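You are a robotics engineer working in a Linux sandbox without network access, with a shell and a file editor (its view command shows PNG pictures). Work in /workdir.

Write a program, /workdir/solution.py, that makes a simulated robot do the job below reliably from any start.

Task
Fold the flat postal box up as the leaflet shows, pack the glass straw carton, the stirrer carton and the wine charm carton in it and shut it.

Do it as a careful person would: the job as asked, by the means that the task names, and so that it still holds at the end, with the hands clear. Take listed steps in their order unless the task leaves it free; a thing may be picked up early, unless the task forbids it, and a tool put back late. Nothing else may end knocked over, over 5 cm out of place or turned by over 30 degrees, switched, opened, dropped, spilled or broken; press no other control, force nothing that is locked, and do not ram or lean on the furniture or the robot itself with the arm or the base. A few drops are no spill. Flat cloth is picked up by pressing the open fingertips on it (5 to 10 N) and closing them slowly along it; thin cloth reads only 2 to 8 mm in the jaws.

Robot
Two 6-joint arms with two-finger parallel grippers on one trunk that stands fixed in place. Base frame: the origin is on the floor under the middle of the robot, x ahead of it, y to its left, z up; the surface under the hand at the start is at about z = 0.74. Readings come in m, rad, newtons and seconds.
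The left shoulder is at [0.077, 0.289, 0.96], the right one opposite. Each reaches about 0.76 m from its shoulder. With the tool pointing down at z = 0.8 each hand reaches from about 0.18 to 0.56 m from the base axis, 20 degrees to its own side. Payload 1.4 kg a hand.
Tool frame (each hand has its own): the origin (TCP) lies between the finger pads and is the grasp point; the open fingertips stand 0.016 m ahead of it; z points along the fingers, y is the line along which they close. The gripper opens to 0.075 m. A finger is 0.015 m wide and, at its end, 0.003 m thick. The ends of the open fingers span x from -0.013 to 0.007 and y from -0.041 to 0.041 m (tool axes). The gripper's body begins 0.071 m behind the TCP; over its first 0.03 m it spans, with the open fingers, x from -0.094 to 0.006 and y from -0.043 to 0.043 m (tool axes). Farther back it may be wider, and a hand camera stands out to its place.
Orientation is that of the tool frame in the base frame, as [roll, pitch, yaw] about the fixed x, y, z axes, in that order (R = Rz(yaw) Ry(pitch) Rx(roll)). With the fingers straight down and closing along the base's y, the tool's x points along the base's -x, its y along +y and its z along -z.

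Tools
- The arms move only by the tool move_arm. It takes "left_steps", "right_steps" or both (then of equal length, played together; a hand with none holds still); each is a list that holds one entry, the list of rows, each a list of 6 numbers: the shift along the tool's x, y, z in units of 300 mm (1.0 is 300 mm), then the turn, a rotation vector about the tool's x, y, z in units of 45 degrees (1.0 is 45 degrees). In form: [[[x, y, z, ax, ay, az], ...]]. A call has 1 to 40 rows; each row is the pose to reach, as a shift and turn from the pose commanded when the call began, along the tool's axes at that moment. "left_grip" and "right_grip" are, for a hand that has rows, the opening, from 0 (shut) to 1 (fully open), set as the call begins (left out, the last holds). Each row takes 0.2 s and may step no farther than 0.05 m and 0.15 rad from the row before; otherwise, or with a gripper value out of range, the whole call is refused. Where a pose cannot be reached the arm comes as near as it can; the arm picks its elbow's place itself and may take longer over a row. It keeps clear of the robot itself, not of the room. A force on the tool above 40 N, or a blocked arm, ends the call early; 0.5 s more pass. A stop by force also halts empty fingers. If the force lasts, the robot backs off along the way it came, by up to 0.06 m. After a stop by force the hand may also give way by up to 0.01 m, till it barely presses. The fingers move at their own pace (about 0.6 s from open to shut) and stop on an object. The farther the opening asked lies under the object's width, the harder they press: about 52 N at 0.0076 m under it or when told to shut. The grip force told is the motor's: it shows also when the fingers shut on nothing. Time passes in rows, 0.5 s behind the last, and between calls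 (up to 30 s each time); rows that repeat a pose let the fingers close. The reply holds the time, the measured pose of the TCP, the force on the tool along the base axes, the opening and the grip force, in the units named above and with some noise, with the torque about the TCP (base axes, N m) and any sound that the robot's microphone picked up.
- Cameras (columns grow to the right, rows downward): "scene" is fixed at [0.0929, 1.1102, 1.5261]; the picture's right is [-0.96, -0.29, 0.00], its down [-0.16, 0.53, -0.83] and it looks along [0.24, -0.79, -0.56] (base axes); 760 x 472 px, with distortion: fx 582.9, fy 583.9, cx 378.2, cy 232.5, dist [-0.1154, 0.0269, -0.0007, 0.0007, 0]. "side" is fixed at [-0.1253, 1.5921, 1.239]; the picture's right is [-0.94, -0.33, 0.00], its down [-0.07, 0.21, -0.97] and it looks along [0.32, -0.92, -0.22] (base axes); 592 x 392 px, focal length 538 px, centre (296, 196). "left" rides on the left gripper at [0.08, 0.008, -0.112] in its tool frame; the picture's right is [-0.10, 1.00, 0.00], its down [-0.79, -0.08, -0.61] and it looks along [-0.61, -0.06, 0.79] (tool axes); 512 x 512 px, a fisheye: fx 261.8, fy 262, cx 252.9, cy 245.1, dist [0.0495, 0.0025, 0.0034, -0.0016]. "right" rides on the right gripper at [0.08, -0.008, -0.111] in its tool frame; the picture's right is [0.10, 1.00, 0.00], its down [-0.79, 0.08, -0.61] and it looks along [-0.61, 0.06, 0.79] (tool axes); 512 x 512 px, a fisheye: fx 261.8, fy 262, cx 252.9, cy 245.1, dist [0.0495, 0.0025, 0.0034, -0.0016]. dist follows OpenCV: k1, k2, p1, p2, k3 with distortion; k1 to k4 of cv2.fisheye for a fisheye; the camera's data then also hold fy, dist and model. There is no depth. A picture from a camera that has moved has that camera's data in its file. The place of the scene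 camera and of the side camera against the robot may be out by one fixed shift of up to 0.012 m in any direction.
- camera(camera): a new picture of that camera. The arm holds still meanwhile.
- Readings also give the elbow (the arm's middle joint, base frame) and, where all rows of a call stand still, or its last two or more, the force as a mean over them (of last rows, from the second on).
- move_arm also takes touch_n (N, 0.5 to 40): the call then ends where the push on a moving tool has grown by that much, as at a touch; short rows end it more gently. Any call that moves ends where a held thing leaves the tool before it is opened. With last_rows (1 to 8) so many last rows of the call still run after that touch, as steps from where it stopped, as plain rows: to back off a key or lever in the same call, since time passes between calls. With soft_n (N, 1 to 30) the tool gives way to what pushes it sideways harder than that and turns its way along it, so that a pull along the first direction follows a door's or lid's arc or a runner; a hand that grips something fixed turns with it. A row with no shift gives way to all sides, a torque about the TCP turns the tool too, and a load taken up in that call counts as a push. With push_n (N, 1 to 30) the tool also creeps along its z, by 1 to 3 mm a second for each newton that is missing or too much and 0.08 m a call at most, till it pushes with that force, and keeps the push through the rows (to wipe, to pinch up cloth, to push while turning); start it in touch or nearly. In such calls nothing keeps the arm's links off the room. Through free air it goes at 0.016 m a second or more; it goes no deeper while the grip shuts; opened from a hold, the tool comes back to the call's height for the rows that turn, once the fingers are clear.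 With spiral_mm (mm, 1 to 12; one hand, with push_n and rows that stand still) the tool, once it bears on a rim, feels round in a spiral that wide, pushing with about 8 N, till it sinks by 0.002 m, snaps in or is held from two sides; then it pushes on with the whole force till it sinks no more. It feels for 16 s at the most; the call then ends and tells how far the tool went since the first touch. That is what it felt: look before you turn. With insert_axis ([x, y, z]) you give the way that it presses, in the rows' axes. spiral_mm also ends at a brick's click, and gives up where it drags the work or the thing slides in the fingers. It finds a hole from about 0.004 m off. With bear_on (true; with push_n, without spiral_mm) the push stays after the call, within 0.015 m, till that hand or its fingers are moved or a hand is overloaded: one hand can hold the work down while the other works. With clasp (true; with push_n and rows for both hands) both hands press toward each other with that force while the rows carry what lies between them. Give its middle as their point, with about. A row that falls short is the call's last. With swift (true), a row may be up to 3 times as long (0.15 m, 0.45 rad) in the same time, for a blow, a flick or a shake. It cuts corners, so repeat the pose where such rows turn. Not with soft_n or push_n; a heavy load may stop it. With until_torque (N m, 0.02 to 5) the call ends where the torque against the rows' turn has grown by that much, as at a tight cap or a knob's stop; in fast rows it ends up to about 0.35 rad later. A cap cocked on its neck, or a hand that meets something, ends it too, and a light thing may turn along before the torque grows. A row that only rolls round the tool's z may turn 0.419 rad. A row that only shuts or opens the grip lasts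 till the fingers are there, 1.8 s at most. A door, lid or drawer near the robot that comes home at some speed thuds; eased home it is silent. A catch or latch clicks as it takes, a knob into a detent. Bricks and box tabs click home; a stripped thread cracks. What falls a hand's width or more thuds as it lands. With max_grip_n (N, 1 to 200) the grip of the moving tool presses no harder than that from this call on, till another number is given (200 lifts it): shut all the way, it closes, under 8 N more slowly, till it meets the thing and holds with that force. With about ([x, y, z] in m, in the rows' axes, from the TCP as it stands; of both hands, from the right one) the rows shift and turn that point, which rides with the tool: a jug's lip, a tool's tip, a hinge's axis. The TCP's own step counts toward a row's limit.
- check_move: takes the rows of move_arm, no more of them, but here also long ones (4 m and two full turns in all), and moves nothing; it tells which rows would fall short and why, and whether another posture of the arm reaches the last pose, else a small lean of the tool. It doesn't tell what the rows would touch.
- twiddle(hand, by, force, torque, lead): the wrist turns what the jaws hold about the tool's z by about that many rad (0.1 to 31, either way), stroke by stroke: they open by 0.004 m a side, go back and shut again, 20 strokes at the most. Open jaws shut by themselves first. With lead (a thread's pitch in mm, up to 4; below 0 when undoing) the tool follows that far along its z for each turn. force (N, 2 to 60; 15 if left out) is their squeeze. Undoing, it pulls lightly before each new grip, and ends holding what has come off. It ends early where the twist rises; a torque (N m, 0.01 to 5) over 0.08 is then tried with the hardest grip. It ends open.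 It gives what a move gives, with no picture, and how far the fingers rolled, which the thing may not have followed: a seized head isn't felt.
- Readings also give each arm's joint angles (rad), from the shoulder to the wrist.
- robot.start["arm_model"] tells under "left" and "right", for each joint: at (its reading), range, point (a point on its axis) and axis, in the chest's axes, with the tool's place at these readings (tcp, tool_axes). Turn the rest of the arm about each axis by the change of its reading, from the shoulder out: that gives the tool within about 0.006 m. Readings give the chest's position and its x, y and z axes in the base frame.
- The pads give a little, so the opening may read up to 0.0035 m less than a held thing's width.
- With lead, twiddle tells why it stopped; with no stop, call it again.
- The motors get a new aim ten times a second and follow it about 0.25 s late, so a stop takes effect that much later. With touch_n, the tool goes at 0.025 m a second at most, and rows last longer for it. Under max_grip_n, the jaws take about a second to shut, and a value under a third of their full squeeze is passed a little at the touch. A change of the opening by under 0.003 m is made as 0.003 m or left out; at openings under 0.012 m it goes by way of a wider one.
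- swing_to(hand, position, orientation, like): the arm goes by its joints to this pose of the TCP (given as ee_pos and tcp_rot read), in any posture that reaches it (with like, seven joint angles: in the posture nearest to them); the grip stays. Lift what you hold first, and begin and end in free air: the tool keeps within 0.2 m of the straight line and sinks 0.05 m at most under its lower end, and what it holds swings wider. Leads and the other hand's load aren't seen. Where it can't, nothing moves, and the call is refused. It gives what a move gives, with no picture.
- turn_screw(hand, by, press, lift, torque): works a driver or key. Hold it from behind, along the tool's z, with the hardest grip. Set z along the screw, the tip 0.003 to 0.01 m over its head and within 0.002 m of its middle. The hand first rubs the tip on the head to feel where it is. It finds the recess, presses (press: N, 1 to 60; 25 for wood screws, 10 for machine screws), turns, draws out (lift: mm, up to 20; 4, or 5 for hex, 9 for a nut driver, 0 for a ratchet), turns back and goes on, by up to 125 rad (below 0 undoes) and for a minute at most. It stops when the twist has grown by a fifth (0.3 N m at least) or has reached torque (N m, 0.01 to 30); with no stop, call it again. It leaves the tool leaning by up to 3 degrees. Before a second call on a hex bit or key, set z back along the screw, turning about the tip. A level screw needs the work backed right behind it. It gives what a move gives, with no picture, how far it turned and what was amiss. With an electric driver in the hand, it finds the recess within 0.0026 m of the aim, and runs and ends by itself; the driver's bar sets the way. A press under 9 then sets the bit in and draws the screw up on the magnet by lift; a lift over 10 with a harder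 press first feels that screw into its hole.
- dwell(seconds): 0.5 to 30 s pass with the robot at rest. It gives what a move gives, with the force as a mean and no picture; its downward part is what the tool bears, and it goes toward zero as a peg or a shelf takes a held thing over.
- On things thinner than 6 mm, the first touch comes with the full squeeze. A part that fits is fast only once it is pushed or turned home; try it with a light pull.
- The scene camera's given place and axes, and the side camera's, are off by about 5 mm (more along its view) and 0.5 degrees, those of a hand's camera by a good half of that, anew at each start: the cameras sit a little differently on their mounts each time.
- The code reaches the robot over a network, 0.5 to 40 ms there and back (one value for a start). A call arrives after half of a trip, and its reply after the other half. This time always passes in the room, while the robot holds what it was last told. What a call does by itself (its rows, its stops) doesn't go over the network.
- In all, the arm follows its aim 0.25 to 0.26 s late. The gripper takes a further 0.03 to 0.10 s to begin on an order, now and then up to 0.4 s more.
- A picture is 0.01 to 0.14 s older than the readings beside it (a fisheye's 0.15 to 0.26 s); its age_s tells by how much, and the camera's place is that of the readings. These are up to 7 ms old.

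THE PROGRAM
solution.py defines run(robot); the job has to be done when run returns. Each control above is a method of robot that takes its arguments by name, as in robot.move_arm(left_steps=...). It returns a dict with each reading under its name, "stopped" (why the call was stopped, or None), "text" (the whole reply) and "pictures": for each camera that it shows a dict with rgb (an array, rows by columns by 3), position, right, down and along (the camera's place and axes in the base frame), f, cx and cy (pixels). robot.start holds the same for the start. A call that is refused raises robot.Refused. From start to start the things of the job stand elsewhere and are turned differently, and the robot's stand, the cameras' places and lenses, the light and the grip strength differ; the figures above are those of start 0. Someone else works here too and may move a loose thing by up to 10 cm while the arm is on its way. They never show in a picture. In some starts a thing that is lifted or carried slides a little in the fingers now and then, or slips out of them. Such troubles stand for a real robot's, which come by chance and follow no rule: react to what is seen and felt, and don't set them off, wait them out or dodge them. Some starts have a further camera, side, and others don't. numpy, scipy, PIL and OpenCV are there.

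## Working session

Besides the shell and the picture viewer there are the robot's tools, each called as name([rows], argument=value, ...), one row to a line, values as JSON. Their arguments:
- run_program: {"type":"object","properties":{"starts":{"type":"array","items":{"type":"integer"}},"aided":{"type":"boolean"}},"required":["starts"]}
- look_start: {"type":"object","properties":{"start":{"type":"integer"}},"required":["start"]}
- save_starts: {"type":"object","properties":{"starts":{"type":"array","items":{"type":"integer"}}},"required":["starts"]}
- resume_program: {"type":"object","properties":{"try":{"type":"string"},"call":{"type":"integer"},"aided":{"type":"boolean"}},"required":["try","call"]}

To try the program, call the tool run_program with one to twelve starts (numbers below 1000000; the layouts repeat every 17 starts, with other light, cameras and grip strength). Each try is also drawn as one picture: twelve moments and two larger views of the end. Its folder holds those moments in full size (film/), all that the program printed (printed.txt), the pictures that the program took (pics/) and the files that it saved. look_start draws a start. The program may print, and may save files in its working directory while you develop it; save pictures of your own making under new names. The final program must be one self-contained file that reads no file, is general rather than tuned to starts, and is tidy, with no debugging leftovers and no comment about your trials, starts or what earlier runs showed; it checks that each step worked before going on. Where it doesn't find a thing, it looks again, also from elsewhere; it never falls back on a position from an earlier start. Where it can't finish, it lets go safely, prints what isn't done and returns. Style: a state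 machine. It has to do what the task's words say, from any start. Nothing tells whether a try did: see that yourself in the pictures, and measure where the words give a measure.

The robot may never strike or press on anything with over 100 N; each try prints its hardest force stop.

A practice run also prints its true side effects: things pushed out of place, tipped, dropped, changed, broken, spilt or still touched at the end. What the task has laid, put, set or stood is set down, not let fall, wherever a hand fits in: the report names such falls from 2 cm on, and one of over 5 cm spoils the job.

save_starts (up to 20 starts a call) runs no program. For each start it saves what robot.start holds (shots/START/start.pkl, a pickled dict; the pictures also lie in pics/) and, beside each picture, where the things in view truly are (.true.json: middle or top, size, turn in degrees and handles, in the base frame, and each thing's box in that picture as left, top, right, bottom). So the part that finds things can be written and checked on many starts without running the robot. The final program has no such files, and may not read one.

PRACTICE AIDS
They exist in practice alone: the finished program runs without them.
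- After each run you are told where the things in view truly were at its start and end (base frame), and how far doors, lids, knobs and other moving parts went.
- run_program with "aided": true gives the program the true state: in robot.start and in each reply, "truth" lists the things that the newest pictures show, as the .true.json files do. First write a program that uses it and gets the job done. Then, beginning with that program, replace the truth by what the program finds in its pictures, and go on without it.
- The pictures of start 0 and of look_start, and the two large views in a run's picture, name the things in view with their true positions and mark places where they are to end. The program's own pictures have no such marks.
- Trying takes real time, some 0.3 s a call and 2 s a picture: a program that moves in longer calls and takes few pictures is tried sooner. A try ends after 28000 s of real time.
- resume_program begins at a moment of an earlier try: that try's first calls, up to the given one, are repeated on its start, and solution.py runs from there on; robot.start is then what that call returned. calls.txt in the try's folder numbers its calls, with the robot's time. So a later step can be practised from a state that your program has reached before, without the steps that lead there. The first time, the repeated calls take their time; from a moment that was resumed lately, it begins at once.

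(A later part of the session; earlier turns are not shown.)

```bash
cd /workdir/src; cat d2_edges.py d3_tracker.py
```

```text
# ======================================================================== the box's edges in a picture

CUT, FOLD, SLOT = range(3)
Pieces = namedtuple('Pieces', 'panel parent sort middle half')


def _pieces():
    """Short straight pieces of the blank's cut edges, creases and slots; each runs clockwise round its panel."""
    def on_crease(name, ends):
        return np.abs((ends - PANELS[name].crease) @ cross(UP, PANELS[name].axis)).max() < 0.0002

    lines = [('floor', SLOT, np.array([[-0.0699, 0.057 * side - 0.013, 0], [-0.0699, 0.057 * side + 0.013, 0]]))
             for side in (1, -1)]
    for name, panel in PANELS.items():
        corners = np.c_[panel.outline, np.zeros(len(panel.outline))]
        if cv2.contourArea(np.float32(panel.outline), True) > 0:
            corners = corners[::-1]
        for ends in np.stack([corners, np.roll(corners, -1, 0)], 1):
            if not any(on_crease(child, ends) for child in HINGES if PANELS[child].parent == name):
                lines.append((name, FOLD if panel.parent and on_crease(name, ends) else CUT, ends))
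    rows = []
    for name, sort, (a, b) in lines:
        count = int(norm(b - a) / 0.015 + 0.6)
        rows += [(NUMBER[name], NUMBER[PANELS[name].parent or name], sort,
                  a + (b - a) * (k + 0.5) / count + UP * CARD / 2, (b - a) / count / 2) for k in range(count)]
    return Pieces(*map(np.array, zip(*rows)))


def _blank():
    """For each millimetre of the flat blank, the number of its panel."""
    numbers = np.full((700, 700), -1, np.int16)
    for number, panel in enumerate(PANELS.values()):
        cv2.fillPoly(numbers, [np.int32((panel.outline[:, ::-1] * 1000 + 350) * 8)], number, shift=3)
    return numbers


PIECES, BLANK = _pieces(), _blank()


def cast(eye, rays, poses):
    """How far rays (states, n, 3) go till they meet a panel (states, panels, 4, 4), and which one that is."""
    axes = poses[..., :3, :3]
    eyes, rays = (eye - poses[..., None, :3, 3]) @ axes, rays[:, None] @ axes
    reach = (CARD / 2 - eyes[..., 2]) / (rays[..., 2] + 1e-12)
    cells = np.clip((eyes[..., :2] + rays[..., :2] * reach[..., None]) * 1000 + 350.5, 0, len(BLANK) - 1).astype(int)
    reach[(BLANK[cells[..., 0], cells[..., 1]] != np.arange(len(PANELS))[:, None]) | (reach < 0)] = np.inf
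    return reach.min(1), reach.argmin(1)


DAYLIGHT = np.array([0.77, 0.19, 1])
RIM_BAND, SLIT, CREASE, CONTRAST, PLAIN = range(5)

# For each look of an edge, how much the cues speak for it (as log odds). The columns: the change of shade as it is
# expected, and either way; the changes of redness and of depth of colour; darkness; ripple; and a constant.
EVIDENCE = np.array([[0.0, 0.0, 1.13, 0.0, 0.8, 1.09, -1.84],
                     [0.0, 0.0, 0.0, 0.0, 1.6, 0.0, -1.01],
                     [0.0, 0.0, 0.0, 0.0, 1.2, 0.0, -0.87],
                     [1.67, 0.0, 0.0, 0.29, 0.0, 0.0, -2.09],
                     [0.0, 1.63, 0.79, 0.0, 0.0, -0.64, -1.45]])


def shade_of(normals):
    return np.log(0.37 + 0.63 * np.maximum(normals @ DAYLIGHT, 0))


def tolerant(odds, sigma=0):
    """Log odds that allow for a piece being hidden by something unforeseen, or lying some pixels aside."""
    ratios = np.exp(np.minimum(odds, 3.5))
    return np.log(0.15 + 0.85 * (ndimage.gaussian_filter1d(ratios, sigma) if sigma else ratios))


class Edges:
    """The pieces that a view would show of the box in some states (states, panels, 4, 4), and how they would look."""

    def __init__(self, view, poses, chosen=slice(None)):
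        panel, parent, sort, middle, half = (column[chosen] for column in PIECES)
        own = poses[:, panel]
        middle, half = apply(own, middle[:, None])[..., 0, :], (own[..., :3, :3] @ half[..., None])[..., 0]
        normal, other = own[..., :3, 2], poses[:, parent][..., :3, 2]
        outward, back, distance = unit(cross(normal, half)), unit(view.eye - middle), norm(view.eye - middle)
        across = unit(cross(back, half))
        across *= np.sign(dot(across, outward))[..., None]

        def beside(offset):
            """The normal of the face that is seen there, its distance from the piece's panel, and if it is wood."""
            rays = unit(middle + across * offset - view.eye)
            reach, met = cast(view.eye, rays, poses)
            normals, wood = np.take_along_axis(poses[..., :3, 2], met[..., None], 1), reach > 9
            normals = np.where(wood[..., None], UP, normals * -np.sign(dot(normals, rays))[..., None])
            return normals, np.abs(dot(view.eye + rays * np.minimum(reach, 9)[..., None] - middle, normal)), wood

        (near, near_gap, near_wood), (far, far_gap, far_wood) = beside(-0.0028), beside(0.0028)
        flush = (dot(near, far) > 0.985) & (np.maximum(near_gap, far_gap) < 0.002)
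        contrast, wood = shade_of(far) - shade_of(near), far_wood * 1 - near_wood
        band = (sort == CUT) & (dot(outward, back) > 0.1) & ~flush
        face_on = band & (dot(outward, back) > 0.5)
        look = np.select([face_on, np.abs(contrast) > 0.3, (sort == FOLD) & (wood == 0), flush, band],
                         [RIM_BAND, CONTRAST, CREASE, SLIT, RIM_BAND], PLAIN)
        width = np.select([look == CREASE, band, sort == SLOT], [0.005, CARD * dot(outward, back), 0.004], 0.0015)

        # The line that shows lies on one of the card's faces; a cut face is dark, and joins the darker side.
        hollow = np.where(np.minimum(dot(normal, back), dot(other, back)) > 0, 1, -1)
        corner = (normal + other) * (hollow / np.maximum(1 + dot(normal, other), 0.8))[..., None]
        face = np.sign(dot(normal, back)) * np.where(band, -np.sign(contrast) * (look == CONTRAST), 1)
        point = middle + np.where((sort == FOLD)[:, None], corner, normal * face[..., None]) * CARD / 2

        seen = (cast(view.eye, unit(point - view.eye), poses)[0] > norm(point - view.eye) - 0.002)
        seen &= flush | (sort != SLOT)
        self.view, (self.state, number) = view, np.nonzero(seen)
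        self.piece, self.point, self.look = np.arange(len(PIECES.panel))[chosen][number], point[seen], look[seen]
        self.contrast, self.wood = np.clip(contrast[seen] / 0.4, -1, 1), wood[seen]
        self.pixel = view.project(self.point)
        self.along = view.project(self.point + half[seen]) - self.pixel
        sideways = view.project(self.point + across[seen] * 0.001) - self.pixel
        self.normal = unit(self.along[:, ::-1] * [1, -1] + 1e-9)
        self.normal *= np.sign(dot(self.normal, sideways))[:, None]
        self.weight = np.minimum(norm(self.along) / 4.5, 1) * (view.slopes_at(self.pixel)[:, -1] > 0.99)
        self.sigma = (width * view.focus[0] / distance)[seen] * 0.45

    def cues(self, offsets):
        """The cues (pieces, offsets, cues) with the pieces shifted sideways by some pixels, and where they hold."""
        pixels = self.pixel[:, None] + self.normal[:, None] * offsets[:, None]
        values = self.view.slopes_at(pixels + np.multiply.outer([-0.8, -0.4, 0, 0.4, 0.8], self.along[:, None]))
        x, y = np.float32(self.normal.T[..., None])
        ripple = np.abs(values[..., 0] * y - values[..., 1] * x).mean(0)
        values = values.mean(0)
        shade, red, depth = (values[..., k] * x + values[..., k + 1] * y for k in (0, 2, 4))
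        shares = [np.interp(self.sigma, SCALES, row)[:, None] for row in np.eye(3)]
        dark = sum(share * (values[..., k] * x * x + 2 * values[..., k + 1] * x * y + values[..., k + 2] * y * y)
                   for k, share in zip((6, 9, 12), shares))
        contrast, wood = self.contrast[:, None], self.wood[:, None] * (1 - np.abs(self.contrast[:, None]))
        dark /= np.where(self.look == CREASE, 0.008, 0.03)[:, None]
        cues = [np.arcsinh(shade / 0.03) * contrast, np.arcsinh(np.abs(shade) / 0.015), np.arcsinh(red / 0.006) * wood,
                np.arcsinh(depth / 0.025) * -contrast, np.arcsinh(dark), np.arcsinh(ripple / 0.015), 1 + 0 * shade]
        return np.stack(cues, -1), values[..., 15] > 0.99

    def odds(self, offsets):
        """The log odds (pieces, offsets) that a piece lies so many pixels aside; 0 where the picture does not tell."""
        cues, valid = self.cues(offsets)
        return (cues @ EVIDENCE[self.look][..., None])[..., 0] * valid

    def score(self):
        """The log odds that each piece lies where it is expected, give or take a pixel."""
        return tolerant(self.odds(np.array([-1, 0, 1])).max(1) - 0.3) * self.weight

    def prominence(self):
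        """A score by how each piece stands out from the places beside it, which holds where all edges are faint."""
        odds = ndimage.maximum_filter1d(self.odds(np.arange(-10, 11)), 3)
        return 5 * ((odds[:, 10:11] > odds[:, np.r_[1:7, 14:20]]).mean(1) - 0.71) * self.weight

    def levers(self):
        """How many pixels each piece moves sideways for a twist (shift, turn about the base's origin)."""
        slopes = dot(self.view.project(self.point + np.eye(3)[:, None] * 1e-4) - self.pixel, self.normal).T / 1e-4
        return np.hstack([slopes, cross(self.point, slopes)])


# ======================================================================== tracking the box
# One state holds the box's place, its angles, the faults of both arms, and a picture's own error of pose.

PLACE, ANGLES, WOBBLE = slice(0, 3), slice(3, 17), slice(53, 59)
FAULTS = {'left': slice(17, 35), 'right': slice(35, 53)}
ANGLE = {name: 3 + number for number, name in enumerate(HINGES)}
CARRIES = np.array([[name in with_children(parent) for parent in ['floor'] * 3 + HINGES] for name in PANELS])
RANGES = {'top': (-4, 132, 2), 'back': (-2, 96, 1), 'lid': (-12, 100, 1), 'flap': (-4, 112, 2),
          **dict.fromkeys(EARS, (-60, 135, 2))}
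HAND_WOBBLE, FIXED_WOBBLE = np.repeat([0.0005, 0.002], 3), np.repeat([0.009, 0.009], 3)
DRIFT = np.r_[[0.4] * 3, [1] * 3, [0.4] * 3, np.zeros(9)] * 1e-3
PLACES, ROUGHLY = np.mgrid[0.24:0.66:0.02, -0.2:0.5:0.02, -180:180:10].reshape(3, -1).T, (0.022, 0.022, 6)
FAIR_QUALITY, FAIR_SUPPORT = 0.3, 60

Match = namedtuple('Match', 'view pose belief support amount')


class Belief(namedtuple('Belief', 'state covariance')):
    def loosened(self, index, spread):
        extra = np.zeros(len(self.state))
        extra[index] = np.square(spread)
        return Belief(self.state, self.covariance + np.diag(extra))

    def reset(self, index, value, spread):
        state, covariance = self.state.copy(), self.covariance.copy()
        state[index], covariance[index], covariance[:, index] = value, 0, 0
        return Belief(state, covariance).loosened(index, spread)


def angles_in(state):
    return dict(zip(HINGES, state[ANGLES]))


def poses_in(state):
    return on_table(state[PLACE]) @ panel_poses(angles_in(state))


def camera_pose(view, state):
    correction = view.arm.camera_correction(state[FAULTS[view.name]]) if view.arm else np.eye(4)
    return correction @ view.given @ nudge(state[WOBBLE])


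def bent(angles):
    """The angles as seen, for the hinges. The narrow top of the front wall is not seen apart from the inner wall."""
    if 'top' not in angles:
        return angles
    top = min(0.7 * angles['top'], 82)
    return {**angles, 'top': top, 'inner': angles['top'] - top}


def peaks(offsets, odds, window):
    """For each piece, the offset and height of its best peak within about that window."""
    rows = np.arange(len(odds))
    best = (odds - 0.5 * (offsets / window) ** 2)[:, 1:-1].argmax(1) + 1
    for _ in range(3):
        best = np.clip(best + np.argmax([odds[rows, best + k] - 1e-6 * k * k for k in (-1, 0, 1)], 0) - 1,
                       1, len(offsets) - 2)
    before, top, after = (odds[rows, best + k] for k in (-1, 0, 1))
    return offsets[best] + np.clip((before - after) / np.minimum(before - 2 * top + after, -1e-6) / 2, -1, 1), top


def support(*matches):
    return sum(match.support for match in matches)


def quality(*matches):
    """The mean log odds of the pieces that were in view, drawn toward 0 where these are few."""
    return support(*matches) / (sum(match.amount for match in matches) + 20)


class Tracker:
    """Fits the model of the box to the edges in pictures, and learns the arms' faults as it does so.

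    `doubts` holds the expected angles of the hinges that have to be seen anew, `before` their last known ones,
    `fixed` the hinges that cannot turn any more, and `views` what has been seen since the box was last handled.
    """

    def __init__(self, arms):
        self.arms, self.lost = arms, False
        self.doubts, self.before, self.fixed, self.views = {}, {}, set(), []
        spread = np.r_[np.ones(3), np.full(14, 0.15), FAULT_SPREAD, FAULT_SPREAD, np.ones(6)]
        state = np.r_[PLACES.mean(0), np.zeros(14), USUAL_FAULTS, USUAL_FAULTS, np.zeros(6)]
        self.belief = Belief(state, np.diag(spread ** 2))
        self.usual_quality = defaultdict(lambda: 2 * FAIR_QUALITY)
        self.random = np.random.default_rng(0)

    # ---- what the hands have done

    def put(self, place):
        self.belief, self.views = self.belief.reset(PLACE, place, [0.006, 0.006, 2]), []

    def assume(self, angles, spread=3):
        for name, angle in angles.items():
            self.belief = self.belief.reset(ANGLE[name], angle, spread)

    def fix(self, angles):
        self.assume(angles, 0.4)
        self.fixed.update(angles)

    def expect(self, angles):
        """The box has been handled, and these hinges should have come to rest at about these angles."""
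        known = angles_in(self.belief.state)
        raised = [ANGLE[name] for name in HINGES if abs(known[name]) > 3 and name not in self.fixed]
        self.belief, self.views = self.belief.loosened(PLACE, [0.004, 0.004, 1]).loosened(raised, 1.5), []
        self.before = {**known, **{name: self.before[name] for name in self.doubts}}
        for name, angle in angles.items():
            if name not in self.fixed:
                self.doubts[name] = angle
                self.assume(bent({name: angle}))

    # ---- one view

    def twists(self, view, state):
        """For each part of the state, how it moves the panels that it carries, or the world before the camera."""
        twists = np.zeros((len(state), 6))
        twists[0, :3], twists[1, :3] = X, Y
        for index, (panel, matrix) in enumerate(zip(PANELS.values(), poses_in(state)), 2):
            point, axis = (panel.crease, panel.axis) if panel.parent else (NOTHING, UP)
            turn = np.radians(matrix[:3, :3] @ axis)
            twists[index] = np.r_[cross(apply(matrix, point), turn), turn]
        back = inverse(camera_pose(view, state))
        for index in np.r_[FAULTS.get(view.name, WOBBLE), WOBBLE]:
            change = camera_pose(view, state + np.eye(len(state))[index] * 1e-6) @ back
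            twists[index] = -1e6 * change[[0, 1, 2, 2, 0, 1], [3, 3, 3, 1, 2, 0]]
        return twists

    def edges(self, view, state, twists):
        """The edges of all panels whose angle is not in doubt, and how they move with the state."""
        unsure = CARRIES[:, [ANGLE[name] for name in self.doubts]].any(1)
        edges = Edges(view.moved_to(camera_pose(view, state)), poses_in(state)[None], ~unsure[PIECES.panel])
        slopes = edges.levers() @ twists.T
        slopes[:, :ANGLES.stop] *= CARRIES[PIECES.panel[edges.piece]]
        return edges, slopes

    def climb(self, edges, slopes, reach):
        """Among steps of about 1 along each column of `slopes`, the one that brings the pieces on the most edges."""
        odds, rows = edges.odds(np.arange(-reach, reach + 1)), np.arange(len(slopes))
        mean, root = np.zeros(slopes.shape[1]), np.eye(slopes.shape[1])
        for _ in range(5):
            steps = mean + self.random.standard_normal((500, len(mean))) @ root.T
            blurred = tolerant(odds, max(0.25 * np.median(norm(slopes @ root)), 0.8))
            columns = np.clip(np.rint(steps @ slopes.T).astype(int) + reach, 0, 2 * reach)
            best = steps[np.argsort(0.5 * dot(steps, steps) - 0.5 * blurred[rows, columns] @ edges.weight)[:40]]
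            mean, root = best[:12].mean(0), np.linalg.cholesky(0.8 * np.cov(best.T) + 0.08 * root @ root.T)
        return mean

    def match(self, view, belief):
        """The belief that comes of fitting a view, beside what was believed before."""
        state, covariance = belief.reset(WOBBLE, 0, HAND_WOBBLE if view.arm else FIXED_WOBBLE)
        root, twists, step = np.linalg.cholesky(covariance), self.twists(view, state), np.zeros(len(state))
        for share in (1, 0.35, 0.12):
            edges, slopes = self.edges(view, state + root @ step, twists)
            slopes = (slopes @ root * share) * (edges.weight > 0)[:, None]
            spread = np.percentile(np.r_[norm(slopes), 0], 90)
            if spread < 1.5:
                break
            main = np.linalg.eigh(slopes.T @ slopes)[1][:, -8:]
            step += main @ self.climb(edges, slopes @ main, int(min(3 * spread, 55)) + 2) * share
        offsets = np.arange(-6., 7)
        for window in (2.5, 1.5, 1.2):
            edges, slopes = self.edges(view, state + root @ step, twists)
            slopes, (found, heights) = slopes @ root, peaks(offsets, edges.odds(offsets), window)
            wanted = found + slopes @ step
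            for _ in range(4):
                misses = (wanted - slopes @ step) / window
                weights = edges.weight * np.clip(heights / 2, 0, 1) / (1 + misses ** 2) ** 2
                information = np.eye(len(root)) + slopes.T @ (slopes * weights[:, None])
                step = np.linalg.solve(information, slopes.T @ (weights * wanted))
        belief = Belief(state + root @ step, root @ np.linalg.solve(information, root.T))
        edges, _ = self.edges(view, belief.state, twists)
        score = max(edges.score().sum(), edges.prominence().sum())
        return Match(view, edges.view.pose, belief, score, edges.weight.sum())

    def accept(self, match):
        self.belief, match.view.pose = match.belief, match.pose
        self.views = self.views[-6:] + [match.view]
        self.usual_quality[match.view.name] += 0.2 * (quality(match) - self.usual_quality[match.view.name])
        for hand, arm in self.arms.items():
            arm.faults = self.belief.state[FAULTS[hand]]

    def follow(self, view):
        """Take in a hand's view; returns whether it shows the box about where it was thought to be."""
        belief = self.belief.loosened(FAULTS[view.name], DRIFT)
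        match, shifted = self.match(view, belief), self.match(view, belief.loosened(PLACE, ROUGHLY))
        if shifted.support > 1.15 * match.support + 10:
            match, self.views = shifted, []
        if quality(match) < max(FAIR_QUALITY, 0.45 * self.usual_quality[view.name]):
            return False
        self.accept(match)
        return True

    # ---- several views

    def places_of_card(self, views, count):
        """The places at which the box would cover the most of what has the colour of card.

        Sheen on the wood may pass for card in some views, so each view also names places of its own.
        """
        cells = np.argwhere(BLANK[::30, ::30] >= 0) * 30
        flat = np.c_[cells / 1000 - 0.35, np.zeros(len(cells))]
        card = apply(panel_poses(angles_in(self.belief.state))[BLANK[tuple(cells.T)]], flat[:, None])[:, 0]
        wood = np.mgrid[-0.3:0.4:0.025, -0.25:0.25:0.025, :1].reshape(3, -1).T
        wood = wood[np.abs(cdist(wood[:, :2], card[:, :2]).min(1) - 0.04) < 0.012]
        weights = np.r_[np.full(len(card), 1 / len(card)), np.full(len(wood), -1 / len(wood))]
        ratings = np.zeros((len(views) + 2, len(PLACES)))
        for (row, view), some in product(enumerate(views, 2), np.array_split(np.arange(len(PLACES)), 40)):
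            pixels = view.project(apply(on_table(PLACES[some]), np.vstack([card, wood])))
            ratings[row, some] = sample(view.cardness, pixels) @ weights
        ratings[:2] = ratings.sum(0)
        for row in islice(cycle(ratings), count):
            place = PLACES[row.argmax()]
            ratings[:, effort(place, PLACES) < 0.055] = -np.inf
            yield place

    def chain(self, views, belief):
        """Matches of all the views, each of which builds on the better ones."""
        if not views:
            return []
        match = max((self.match(view, belief) for view in views), key=quality)
        others = [view for view in views if view is not match.view]
        return [match] + self.chain(others, match.belief if quality(match) > FAIR_QUALITY else belief)

    def adopt(self, matches):
        """Accept those of a chain that are good, if they are good enough to tell that this is the box."""
        if not any(quality(*some) > least and support(*some) > FAIR_SUPPORT
                   for some, least in ((matches[:1], 2 * FAIR_QUALITY), (matches, FAIR_QUALITY))):
            return False
        self.views, self.lost = [], False
        for match in matches:
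            if quality(match) > FAIR_QUALITY:
                self.accept(match)
            else:
                match.view.pose = camera_pose(match.view, self.belief.reset(WOBBLE, 0, 0).state)
        return True

    def best_chain(self, views, beliefs):
        """The one of the beliefs that the views bear out best, and its chain."""
        return max(((belief, self.chain(views, belief)) for belief in beliefs), key=lambda pair: support(*pair[1]))

    def search(self, views):
        """Look for the box all over the table, then try the poses that look alike; returns whether it was found."""
        beliefs = [self.belief.reset(PLACE, self.belief.state[PLACE], [0.005, 0.005, 1])]
        beliefs += [self.belief.reset(PLACE, place, ROUGHLY) for place in self.places_of_card(views, 25)]
        if self.doubts:
            hinges, angles = [ANGLE[name] for name in self.doubts], [self.before[name] for name in self.doubts]
            unturned = self.belief.reset(hinges, angles, 3)
            beliefs += [unturned.reset(PLACE, belief.state[PLACE], ROUGHLY) for belief in beliefs[:6]]
        belief, matches = self.best_chain(views, beliefs)
        found = on_table(matches[0].belief.state[PLACE])
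        alike = [belief.reset(PLACE, place_of(found @ pose(X * shift, about(UP, turn))), ROUGHLY)
                 for shift, turn in product((0, -0.055, 0.055), range(0, 360, 90))]
        return self.adopt(self.best_chain(views, [belief] + alike)[1])

    def calibrate(self, views):
        """Work out the arms' faults anew, from views all round the box; returns whether they fit."""
        belief = self.belief
        for index in FAULTS.values():
            belief = belief.reset(index, USUAL_FAULTS, FAULT_SPREAD)
        beliefs = [belief.reset(PLACE, belief.state[PLACE] + [0, 0, turn], ROUGHLY) for turn in (0, 180)]
        return self.adopt(self.best_chain(views, beliefs)[1])

    def scan(self, names):
        """The likeliest angles of some hinges in doubt, and the chance that they lie within a few degrees."""
        carried, state = CARRIES[:, ANGLE[names[0]]], self.belief.state
        later = [ANGLE[other] for other in self.doubts if other not in names and carried[NUMBER[other]]]
        loose = CARRIES[:, later].any(1)[np.where(PIECES.sort == FOLD, PIECES.parent, PIECES.panel)]
        moving = carried[PIECES.panel] & ~((PIECES.panel == NUMBER[names[0]]) & (PIECES.sort == FOLD))
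        tried = np.array(list(product(*(np.arange(*RANGES.get(name, (-4, 135, 2))) for name in names))))
        misses = np.abs(tried - [self.doubts[name] for name in names])
        if len(names) == 1:
            odds = np.log(0.01 + np.exp(-0.5 * (misses[:, 0] / 5) ** 2))
        else:       # many bends of the front wall look alike, and it stays upright only when it is rolled
            odds = np.where(tried[:, 0] < 70, -misses @ [0.8, 0.55], -np.inf)
        for some in np.array_split(np.arange(len(tried)), len(tried) // 150 + 1):
            turned = [{**angles_in(state), **bent(dict(zip(names, row)))} for row in tried[some]]
            poses = on_table(state[PLACE]) @ [panel_poses(angles) for angles in turned]
            for view in self.views:
                edges = Edges(view, poses, moving)
                scores = 0.6 * edges.score()
                own, others = (np.bincount(edges.state, scores * (loose[edges.piece] == kind), len(some))
                               for kind in (False, True))
                odds[some] += np.logaddexp(own + np.logaddexp(others, 0), -3)
        chances = np.exp(odds - odds.max())
        near = (np.abs(tried - tried[odds.argmax()]) < 5).all(1)
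        return dict(zip(names, np.average(tried[near], 0, chances[near]))), chances[near].sum() / chances.sum()

    def resolve(self, least_chance):
        """Settle the doubts of which the views make sure enough, from the floor outward.

        The inner wall hides the front wall from above, so these two are settled together.
        """
        for name in HINGES:
            if name in self.doubts and PANELS[name].parent not in self.doubts:
                angles, chance = self.scan([name, 'top'] if name == 'front' and 'top' in self.doubts else [name])
                if chance >= least_chance:
                    self.assume(bent(angles), 2)
                    self.doubts = {other: angle for other, angle in self.doubts.items() if other not in angles}
```

```bash
cd /workdir/src; cat d_room.py d4_scene.py e2_eyes.py
```

```text
# ======================================================================== what stands round the box

CELL, CORNER = 0.01, np.array([-0.1, -0.8, TABLE])
CELLS = CORNER + (np.moveaxis(np.indices((110, 170, 32)), 0, -1) + 0.5) * CELL
COLUMNS, LEVELS = CELLS[:, :, 0], CELLS[0, 0, :, 2] - TABLE
BODY_FRONT = 0.18
BODY = (CELLS[..., 0] < BODY_FRONT) & (np.abs(CELLS[..., 1]) < 0.53) & (np.abs(CELLS[..., 2] - 0.862) < 0.055)
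BODY |= np.minimum(*(norm(CELLS - shoulder) for shoulder in SHOULDER.values())) < 0.065
TALLEST = np.where(COLUMNS[..., 0] > 0.58, 0.25, 0.05)      # only the leaflet, at the back, stands upright


class Room:
    """How far each place over the table is from the robot's body and from the things on the table."""

    def __init__(self, heights, edge):
        """`heights` tells how high each column is filled; the table's near edge is x = edge[0] * y + edge[1]."""
        self.heights, self.edge = heights, edge
        self.distances = (ndimage.distance_transform_edt((LEVELS > heights[..., None]) & ~BODY) - 0.5) * CELL

    @classmethod
    def carved(cls, views):
        """The room that is left when all is cut away through which some view shows the table or the flat blank."""
        levels, heights = np.r_[0, LEVELS[2::2]], np.full(COLUMNS.shape[:2], np.inf)
        points = np.float32(COLUMNS[:, :, None] * [1, 1, 0] + np.multiply.outer(TABLE + levels, UP))
        for view in views:
            free = view.shows(view.table, view.project(points))
            heights = np.minimum(heights, np.where(free, levels, np.inf).min(-1))
        bare, (x, y, _) = heights == 0, np.moveaxis(COLUMNS, -1, 0)
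        rows = np.flatnonzero(bare.any(0) & (np.abs(y[0] - 0.1) < 0.5))
        if len(rows) < 20:
            raise Trouble('too little of the table is to be seen')
        edge = siegelslopes(x[bare.argmax(0)[rows], 0] - CELL, y[0, rows])[:2]
        heights = np.minimum(heights, TALLEST) * (x > np.polyval(edge, y))
        return cls(ndimage.grey_opening(heights, 4), edge)

    def with_tray(self, middle):
        """The pictures do not show how low the tray is, but the cartons that lie on it do."""
        on_tray = norm(COLUMNS[..., :2] - middle[:2]) < 0.17
        return Room(np.where(on_tray, np.minimum(self.heights, 0.027), self.heights), self.edge)

    def with_cartons(self, cartons):
        heights = self.heights
        for carton in cartons:
            under = (np.abs(apply(inverse(carton.pose), COLUMNS)) < carton.size / 2 + 0.005)[..., :2].all(-1)
            heights = np.maximum(heights, under * (carton.size[2] + 0.007))
        return Room(heights, self.edge)

    def gaps(self, points):
        index = np.clip(((points - CORNER) / CELL).astype(int), 0, np.array(self.distances.shape) - 1)
        overhead = np.maximum(points[..., 2] - TABLE - LEVELS[-1], 0)
        return self.distances[index[..., 0], index[..., 1], index[..., 2]] + overhead

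    def behind_edge(self, points):
        return points[..., 0] - np.polyval(self.edge, points[..., 1])


BARE_ROOM = Room(np.zeros(COLUMNS.shape[:2]), (0, 0))


# ======================================================================== the cartons

LYING_SPREAD = np.array([0.02, 0.02, 0.002, 0.002, 0.002, 0.3])
HELD_SPREAD = np.array([0.006, 0.002, 0.004, 0.01, 0.05, 0.01])
Sighting = namedtuple('Sighting', 'merit pose size')
Load = namedtuple('Load', 'carton grip balls')


def silhouette(size, eye):
    """Points on the outline of a block that stands on the origin, as it is seen from `eye`."""
    facing = np.array([-1, 1])[:, None] * (eye - size * UP / 2) > size / 2
    points = []
    for axis, a, b in product(range(3), (0, 1), (0, 1)):
        first, second = (axis + 1) % 3, (axis + 2) % 3
        if facing[a, first] != facing[b, second]:
            shares = np.linspace(-0.42, 0.42, int(size[axis] / 0.01) + 3)
            points += [np.roll([share, a - 0.5, b - 0.5], axis) for share in shares]
    return (np.array(points) + UP / 2) * size


def unhidden(view, points, panels):
    """Which of the points neither an arm nor a panel hides."""
    rays = points - view.eye
    before_panels = cast(view.eye, unit(rays)[None], panels[None])[0][0] > norm(rays) - 0.008
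    return before_panels & view.shows(shrunk(view.open, 2), view.project(points))


class Carton:
    """A carton is known by its hue. Its frame lies under its middle, with x along it.

    `slot` is its place in the box, and `berth` its pose in the box's frame once it has been packed.
    """

    def __init__(self, name, size, hues, slot):
        self.name, self.size, self.hues, self.slot = name, np.array(size), hues, slot
        self.pose, self.berth = None, None

    def top(self, carton_pose):
        """Points all over its upper face."""
        return apply(carton_pose, np.mgrid[-0.45:0.45:12j, -0.35:0.35:4j, 1:2].reshape(3, -1).T * self.size)

    def gaps(self, points):
        local = apply(inverse(self.pose), points) - UP * self.size / 2
        return norm(np.maximum(np.abs(local) - self.size / 2, 0))

    def patches(self, view):
        """The patches of the carton's hue, closed over its print and over the parts that glare has washed out."""
        hue, strength = view.colours(0.7, GLARE_TINT)
        aside = np.radians(np.abs(wrap(hue - np.mean(self.hues))) - np.ptp(self.hues) / 2) * strength
        faint = view.open & (view.shade > 2.9) & (strength > 0.06) & (aside < 0.02) & (np.abs(hue - 55) > 33)
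        mask = ndimage.binary_propagation(shrunk(faint & (strength > 0.2) & (aside < 0), 1), mask=shrunk(faint, 1))
        mask = joined(patches(shrunk(grown(mask, 4), 3), 60), mask)
        return [ndimage.binary_fill_holes(patch) for patch in patches(shrunk(grown(mask, 16), 16), 60)[:3]]

    def shows_at(self, carton_pose, view, panels):
        """Whether a view has the carton's hue on most of what it would show of it at that pose."""
        points = self.top(carton_pose)
        pixels = view.project(points)[unhidden(view, points, panels)]
        return len(pixels) > 12 and view.shows(joined(self.patches(view), view.open), pixels).mean() > 0.6

    @staticmethod
    def fitted(view, patch, size, guess, spread, panels):
        """The pose near the guess at which a block's outline runs round the patch. The box's panels may hide it."""
        inside, outside = (cv2.distanceTransform(np.uint8(mask), cv2.DIST_L2, 5) for mask in (patch, ~patch))
        distances, step = blur(outside - inside, 1), np.zeros(6)
        for window in (20, 10, 6, 4, 3, 2, 2):
            poses = np.array([guess @ nudge((step + change) * spread) for change in 0.04 * np.eye(7, 6, -1)])
            points = apply(poses, silhouette(size, apply(inverse(poses[0]), view.eye)))
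            seen, misses = unhidden(view, points[0], panels), sample(distances, view.project(points))
            slopes, weights = (misses[1:] - misses[0]) / 0.04, seen / (1 + (misses[0] / window) ** 2) ** 2
            step -= np.linalg.solve((slopes * weights) @ slopes.T + np.eye(6), (slopes * weights) @ misses[0] + step)
        hits = seen & (np.abs(misses[0]) < 2.5)
        return Sighting(hits.mean() - 0.5 * (seen & ~hits).mean(), guess @ nudge(step * spread), size)

    def sightings(self, view, panels):
        """How the carton might lie to show as it does: on its broad face, or on its narrow one."""
        length, (height, width) = self.size[0], sorted(self.size[1:])
        for patch, size in product(self.patches(view), np.array([[length, width, height], [length, height, width]])):
            spots = view.on_level(np.argwhere(patch)[:, ::-1], TABLE + 0.003 + 0.7 * size[2])
            middle, (first, second), turn = cv2.minAreaRect(np.float32(spots[:, :2] * 1000))
            guess = pose(np.r_[middle, 3] / 1000 + UP * TABLE, about(UP, turn + 90 * (first < second)))
            guesses = [guess] if max(first, second) > 400 * length else []
            if self.pose is not None and norm(self.pose[:2, 3] - guess[:2, 3]) < 0.04:
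                guesses.append(on_table(place_of(self.pose)) @ pose(UP * 0.003))
            for guess in guesses:
                sighting = self.fitted(view, patch, size, guess, LYING_SPREAD, panels)
                doubt = 0.15 * (size[2] > height) + norm(view.eye - guess[:3, 3]) / 5
                yield sighting._replace(merit=sighting.merit - doubt)


# ======================================================================== all that is known

class Scene:
    """The arms, the box, the cartons and the room round them, as far as they have been seen."""

    def __init__(self, start):
        self.arms = {hand: Arm(hand, start) for hand in SIDE}
        self.tracker, self.carried = Tracker(self.arms), None
        self.cartons = [Carton('glass straw carton', (0.125, 0.04, 0.019), (155, 205), (0.013, 0)),
                        Carton('stirrer carton', (0.115, 0.034, 0.018), (-110, -27), (0.007, -0.05)),
                        Carton('wine charm carton', (0.075, 0.045, 0.02), (-24, 22), (0.01, 0.054))]
        self.furniture = self.room = Room(TALLEST, (0, 0.2))

    @property
    def box(self):
        return on_table(self.tracker.belief.state[PLACE])

    @property
    def angles(self):
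        return angles_in(self.tracker.belief.state)

    @property
    def panels(self):
        return poses_in(self.tracker.belief.state)

    def find(self, carton, views, least_merit=0.35):
        """Place a carton where the best of the views shows it; returns whether any does."""
        sightings = [sighting for view in views for sighting in carton.sightings(view, self.panels)]
        merit, found, size = max(sightings, key=lambda sighting: sighting.merit, default=(0, None, None))
        if merit < least_merit:
            return False
        place = place_of(found)
        if carton.pose is not None and carton.pose[:3, 0] @ found[:3, 0] < 0:
            place[2] += 180
        carton.pose, carton.size = on_table(place) @ pose(UP * 0.004), size
        self.note_cartons()
        return True

    def in_box(self, carton):
        if carton.pose is None or self.angles['front'] < 80:
            return False
        return (np.abs(apply(inverse(self.box), carton.pose[:3, 3])[:2]) < [0.06, 0.09]).all()

    def furnish(self, views):
        self.furniture = Room.carved([view for view in views if view.arm])
        middles = [carton.pose[:3, 3] for carton in self.cartons if carton.pose is not None]
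        if middles:
            self.furniture = self.furniture.with_tray(np.mean(middles, 0))
        self.note_cartons()

    def others(self, carton):
        """The other cartons whose places are known; those that are packed go along with the box."""
        for other in self.cartons:
            if other.berth is not None:
                other.pose = self.box @ other.berth
        return [other for other in self.cartons if other is not carton and other.pose is not None]

    def note_cartons(self):
        lying = self.others(self.carried and self.carried.carton)
        self.room = self.furniture.with_cartons([carton for carton in lying if not self.in_box(carton)])

    def bed(self, carton):
        """The height at which a carton comes to lie in its slot: on the floor, or on one that has fallen there."""
        outline = apply(self.box, carton.top(pose([*carton.slot, -0.01])))
        below = [other for other in self.others(carton) if other.gaps(outline).min() < 0.008]
        return CARD + max([other.size[2] for other in below], default=0)

    def pick_up(self, carton, grip):
        balls = np.array(list(product((-0.4, 0, 0.4), (-0.3, 0.3), [0.5]))) * carton.size
        self.carried = Load(carton, grip, apply(inverse(grip.tool), balls))
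        self.note_cartons()

    def see_grip(self, view):
        """Correct the grip for how far the carried carton has slid lengthwise in the jaws."""
        carton, grip, _ = self.carried
        guess = view.arm.tool @ inverse(grip.tool)
        sightings = [carton.fitted(view, patch, carton.size, guess, HELD_SPREAD, self.panels)
                     for patch in carton.patches(view)]
        best = max(sightings, key=lambda sighting: sighting.merit, default=None)
        if best and best.merit > 0.3:
            slid = (inverse(guess) @ best.pose)[0, 3]
            self.pick_up(carton, grip.shifted(-X * slid * (abs(slid) > 0.003)))


# ======================================================================== looking

CAMERAS = ('scene', 'left', 'right')
Viewpoints = namedtuple('Viewpoints', 'ways joints eyes')


class Eyes:
    """Takes the hand cameras to where they see what is in question, and hands their views to the scene."""

    def __init__(self, hands, scene):
        self.hands, self.scene, self.tracker, self.casts = hands, scene, scene.tracker, {}
        self.lookouts = deque([(0, 0), (0.1, 30), (-0.08, -30)])

    def view(self, camera):
        view = View(camera, self.hands.picture(camera), self.scene.arms, self.casts.get(camera))
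        self.casts.setdefault(camera, view.cast)
        return view

    def views(self, *cameras):
        self.hands.wait(0.5)
        return [self.view(camera) for camera in cameras]

    def overviews(self):
        """Views of the whole table by all cameras, from ever other places."""
        for aside, turn in list(self.lookouts):
            for hand, side in SIDE.items():
                way = Way(PARK[hand].point + Y * aside * side, about(UP, turn * side) @ PARK[hand].axes)
                self.hands.travel(hand, way)
            yield self.views(*CAMERAS)

    def viewpoints(self, hand, targets):
        """Ways in which the hand points at one of the targets from free air."""
        leans = [lean(*angles) for angles in product(range(0, 360, 30), (8, 24, 40), range(0, 360, 45))]
        ways = [Way(target - axes[:, 2] * distance, axes)
                for target, axes, distance in product(targets, leans, (0.1, 0.17))]
        tools = np.array([way.tool for way in ways])
        joints, margins = solve_arm(hand, tools)
        numbers = np.flatnonzero(margins > 0.15)
        balls = arm_balls(hand, joints[numbers], WIDE)
        gaps = np.minimum(panel_gaps(balls, self.scene.panels).min(1), self.scene.room.gaps(balls))
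        gaps = np.minimum((gaps - RADII).min(1), apart(balls, self.hands[OTHER[hand]].balls) - 0.02)
        numbers = numbers[gaps > 0.03]
        return Viewpoints([ways[number] for number in numbers], joints[numbers], apply(tools[numbers], LENS))

    def middle(self, name):
        return apply(self.scene.panels[NUMBER[name]], [*PANELS[name].outline.mean(0), 0])

    # ---- the first look round

    def survey(self):
        """Find the blank, learn the arms' faults from views all round it, and map what else is on the table."""
        views = self.find_box()
        self.scene.furnish(views)
        for hand in SIDE:
            views += self.tour(hand)
        if not self.tracker.calibrate(views):
            self.lookouts.rotate()
            raise Trouble('the views of the blank do not agree')
        for carton in self.scene.cartons:
            self.scene.find(carton, views)
        self.scene.furnish(views)

    def tour(self, hand):
        """Views of the blank in five postures that differ as much as they can."""
        ways, joints, _ = self.viewpoints(hand, [self.middle(name) for name in ('front', 'floor', 'lid')])
        chosen, views = [], []
        for _ in range(min(len(ways), 5)):
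            postures = np.vstack([self.hands[hand].joints, joints[chosen]])
            chosen.append(cdist(joints, postures, w=[2, 2, 2, 1, 1, 0.4]).min(1).argmax())
        for number in sorted(chosen, key=lambda number: joints[number, -1]):
            self.hands.travel(hand, ways[number], WIDE)
            views += self.views(hand)
        self.hands.park(hand)
        return views

    # ---- the box

    def find_box(self):
        for views in self.overviews():
            if self.tracker.search(views):
                return views
        raise Trouble('the box is not to be seen')

    def look(self, hand):
        """Look at the box from where the hand stands, and search for it if it is not where it was."""
        views = self.views(hand)
        if not (self.tracker.follow(views[0]) or self.tracker.search(views + self.views('scene', OTHER[hand]))):
            self.tracker.lost = True
            raise Trouble('the box is not where it was')
        return views[0]

    def confirm(self, hand):
        """Look from where the hand stands, to be sure that the box is still where the plan has it."""
        before = place_of(self.scene.box)
        view = self.look(hand)
        if effort(before, place_of(self.scene.box)) > 0.02:
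            raise Trouble('the box has been moved')
        return view

    def in_sight(self, points, eyes, arm):
        """For each of the eyes, which of the points it would see past the box's panels and an arm."""
        distances, rays = norm(points - eyes[:, None]), unit(points - eyes[:, None])
        seen = cast(eyes[:, None, None], rays, self.scene.panels[None])[0] > distances - 0.004
        balls = arm.balls[0, BULK] - eyes[:, None]
        nearest = np.clip(rays @ balls.swapaxes(1, 2), 0, distances[..., None])
        return seen & (dot(balls, balls)[:, None] - nearest ** 2 > (RADII[BULK] + 0.012) ** 2).all(-1)

    def telling(self, name, eyes, arm):
        """How well each of the eyes would see a panel turn: from 0 to 1."""
        panels, chosen = self.scene.panels, np.isin(PIECES.panel, [NUMBER[part] for part in with_children(name)])
        chosen = np.flatnonzero(chosen)[::1 + chosen.sum() // 40]
        own, (crease, _, _, axis) = panels[PIECES.panel[chosen]], hinge(name, self.scene.angles)
        points, ends = (apply(own, (PIECES.middle + PIECES.half * k)[chosen, None])[:, 0] for k in (0, 1))
        motions = cross(self.scene.box[:3, :3] @ axis, points - apply(self.scene.box, crease))
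        rays = points - eyes[:, None]
        levers = dot(unit(cross(rays, ends - points)), motions) / norm(rays)
        told = np.minimum(levers ** 2 / 0.04, 1) * self.in_sight(points, eyes, arm)
        return np.sqrt(np.minimum(told.sum(1) / 14, 1))

    def approach(self, target, worth):
        """Bring a hand to where its view is worth the most, without a long way and from a new side; returns it."""
        options = []
        for hand in SIDE:
            ways, joints, eyes = self.viewpoints(hand, [target])
            if ways:
                scores = 4 * worth(eyes, self.hands[OTHER[hand]]) - 0.3 * norm(joints - self.hands[hand].joints)
                scores += 10 * cdist(eyes, [NOTHING] + [view.eye for view in self.tracker.views]).min(1).clip(0, 0.15)
                options.append((scores.max(), hand, ways[scores.argmax()]))
        if not options:
            raise Trouble('no hand gets a view of the box')
        _, hand, way = max(options, key=lambda option: option[0])
        self.hands.travel(hand, way, WIDE)
        return hand

    def inspect(self):
        """See where the box lies, and how the panels stand that are in doubt."""
        def worth(eyes, arm):
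            return np.mean([self.telling(name, eyes, arm) for name in names], 0)

        for count in range(5):
            names = list(self.tracker.doubts) or ['floor']
            self.look(self.approach(np.mean([self.middle(name) for name in names], 0), worth))
            if count:
                self.tracker.resolve(0.9 if count < 3 else 0)
            if not self.tracker.doubts:
                break

    # ---- the cartons

    def approach_slots(self, cartons, height=0):
        """Bring a hand to where the places of these cartons in the box show well, that much higher than it needs."""
        def worth(eyes, arm):
            return 2 * self.in_sight(points, eyes, arm).mean(1)

        points = np.vstack([carton.top(self.scene.box @ pose([*carton.slot, CARD])) for carton in cartons])[::5]
        return self.approach(self.middle('floor') + UP * height, worth)

    def sees_into_box(self):
        """Whether the cartons show in the box from above: two at least, since print on the lid may pass for one."""
        def shows(carton):
            return any(sighting.merit > 0.1 and norm((sighting.pose - self.scene.box)[:2, 3]) < 0.11
                       for sighting in carton.sightings(view, self.scene.panels))

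        view, = self.views(self.approach_slots(self.scene.cartons, RIM))
        return sum(map(shows, self.scene.cartons)) >= 2

    def find_carton(self, carton):
        seen = []
        for views in self.overviews():
            seen += views + [self.look(self.approach_slots(self.scene.cartons))]
            if self.scene.find(carton, seen[-4:]):
                return
        if not self.scene.find(carton, seen, 0.1):
            raise Trouble(f'the {carton.name} is not to be seen')

    def confirm_carton(self, hand, carton, strict):
        """Look from over a carton, to be sure that it still lies where the plan has it.

        Unless this is strict, what the views of the whole table showed will do where this one shows nothing.
        """
        before, size, views = carton.pose, carton.size, self.views(hand)
        seen = self.scene.find(carton, views, 0.45) or carton.shows_at(before, views[0], self.scene.panels)
        if strict and not seen:
            carton.pose = None
            raise Trouble(f'the {carton.name} is not where it was')
        if effort(place_of(before), place_of(carton.pose)) > 0.04 or size[1] != carton.size[1]:
            raise Trouble(f'the {carton.name} has been moved')

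    def check_packed(self):
        """See that the packed cartons lie in their berths; those that do not have to be found anew."""
        unseen = [carton for carton in self.scene.cartons if carton.berth is not None]
        self.tracker.expect({})
        for _ in range(3):
            view, box = self.look(self.approach_slots(unseen)), self.scene.box
            unseen = [carton for carton in unseen if not carton.shows_at(box @ carton.berth, view, self.scene.panels)]
            if not unseen:
                break
        for carton in unseen:
            carton.pose = carton.berth = None
```

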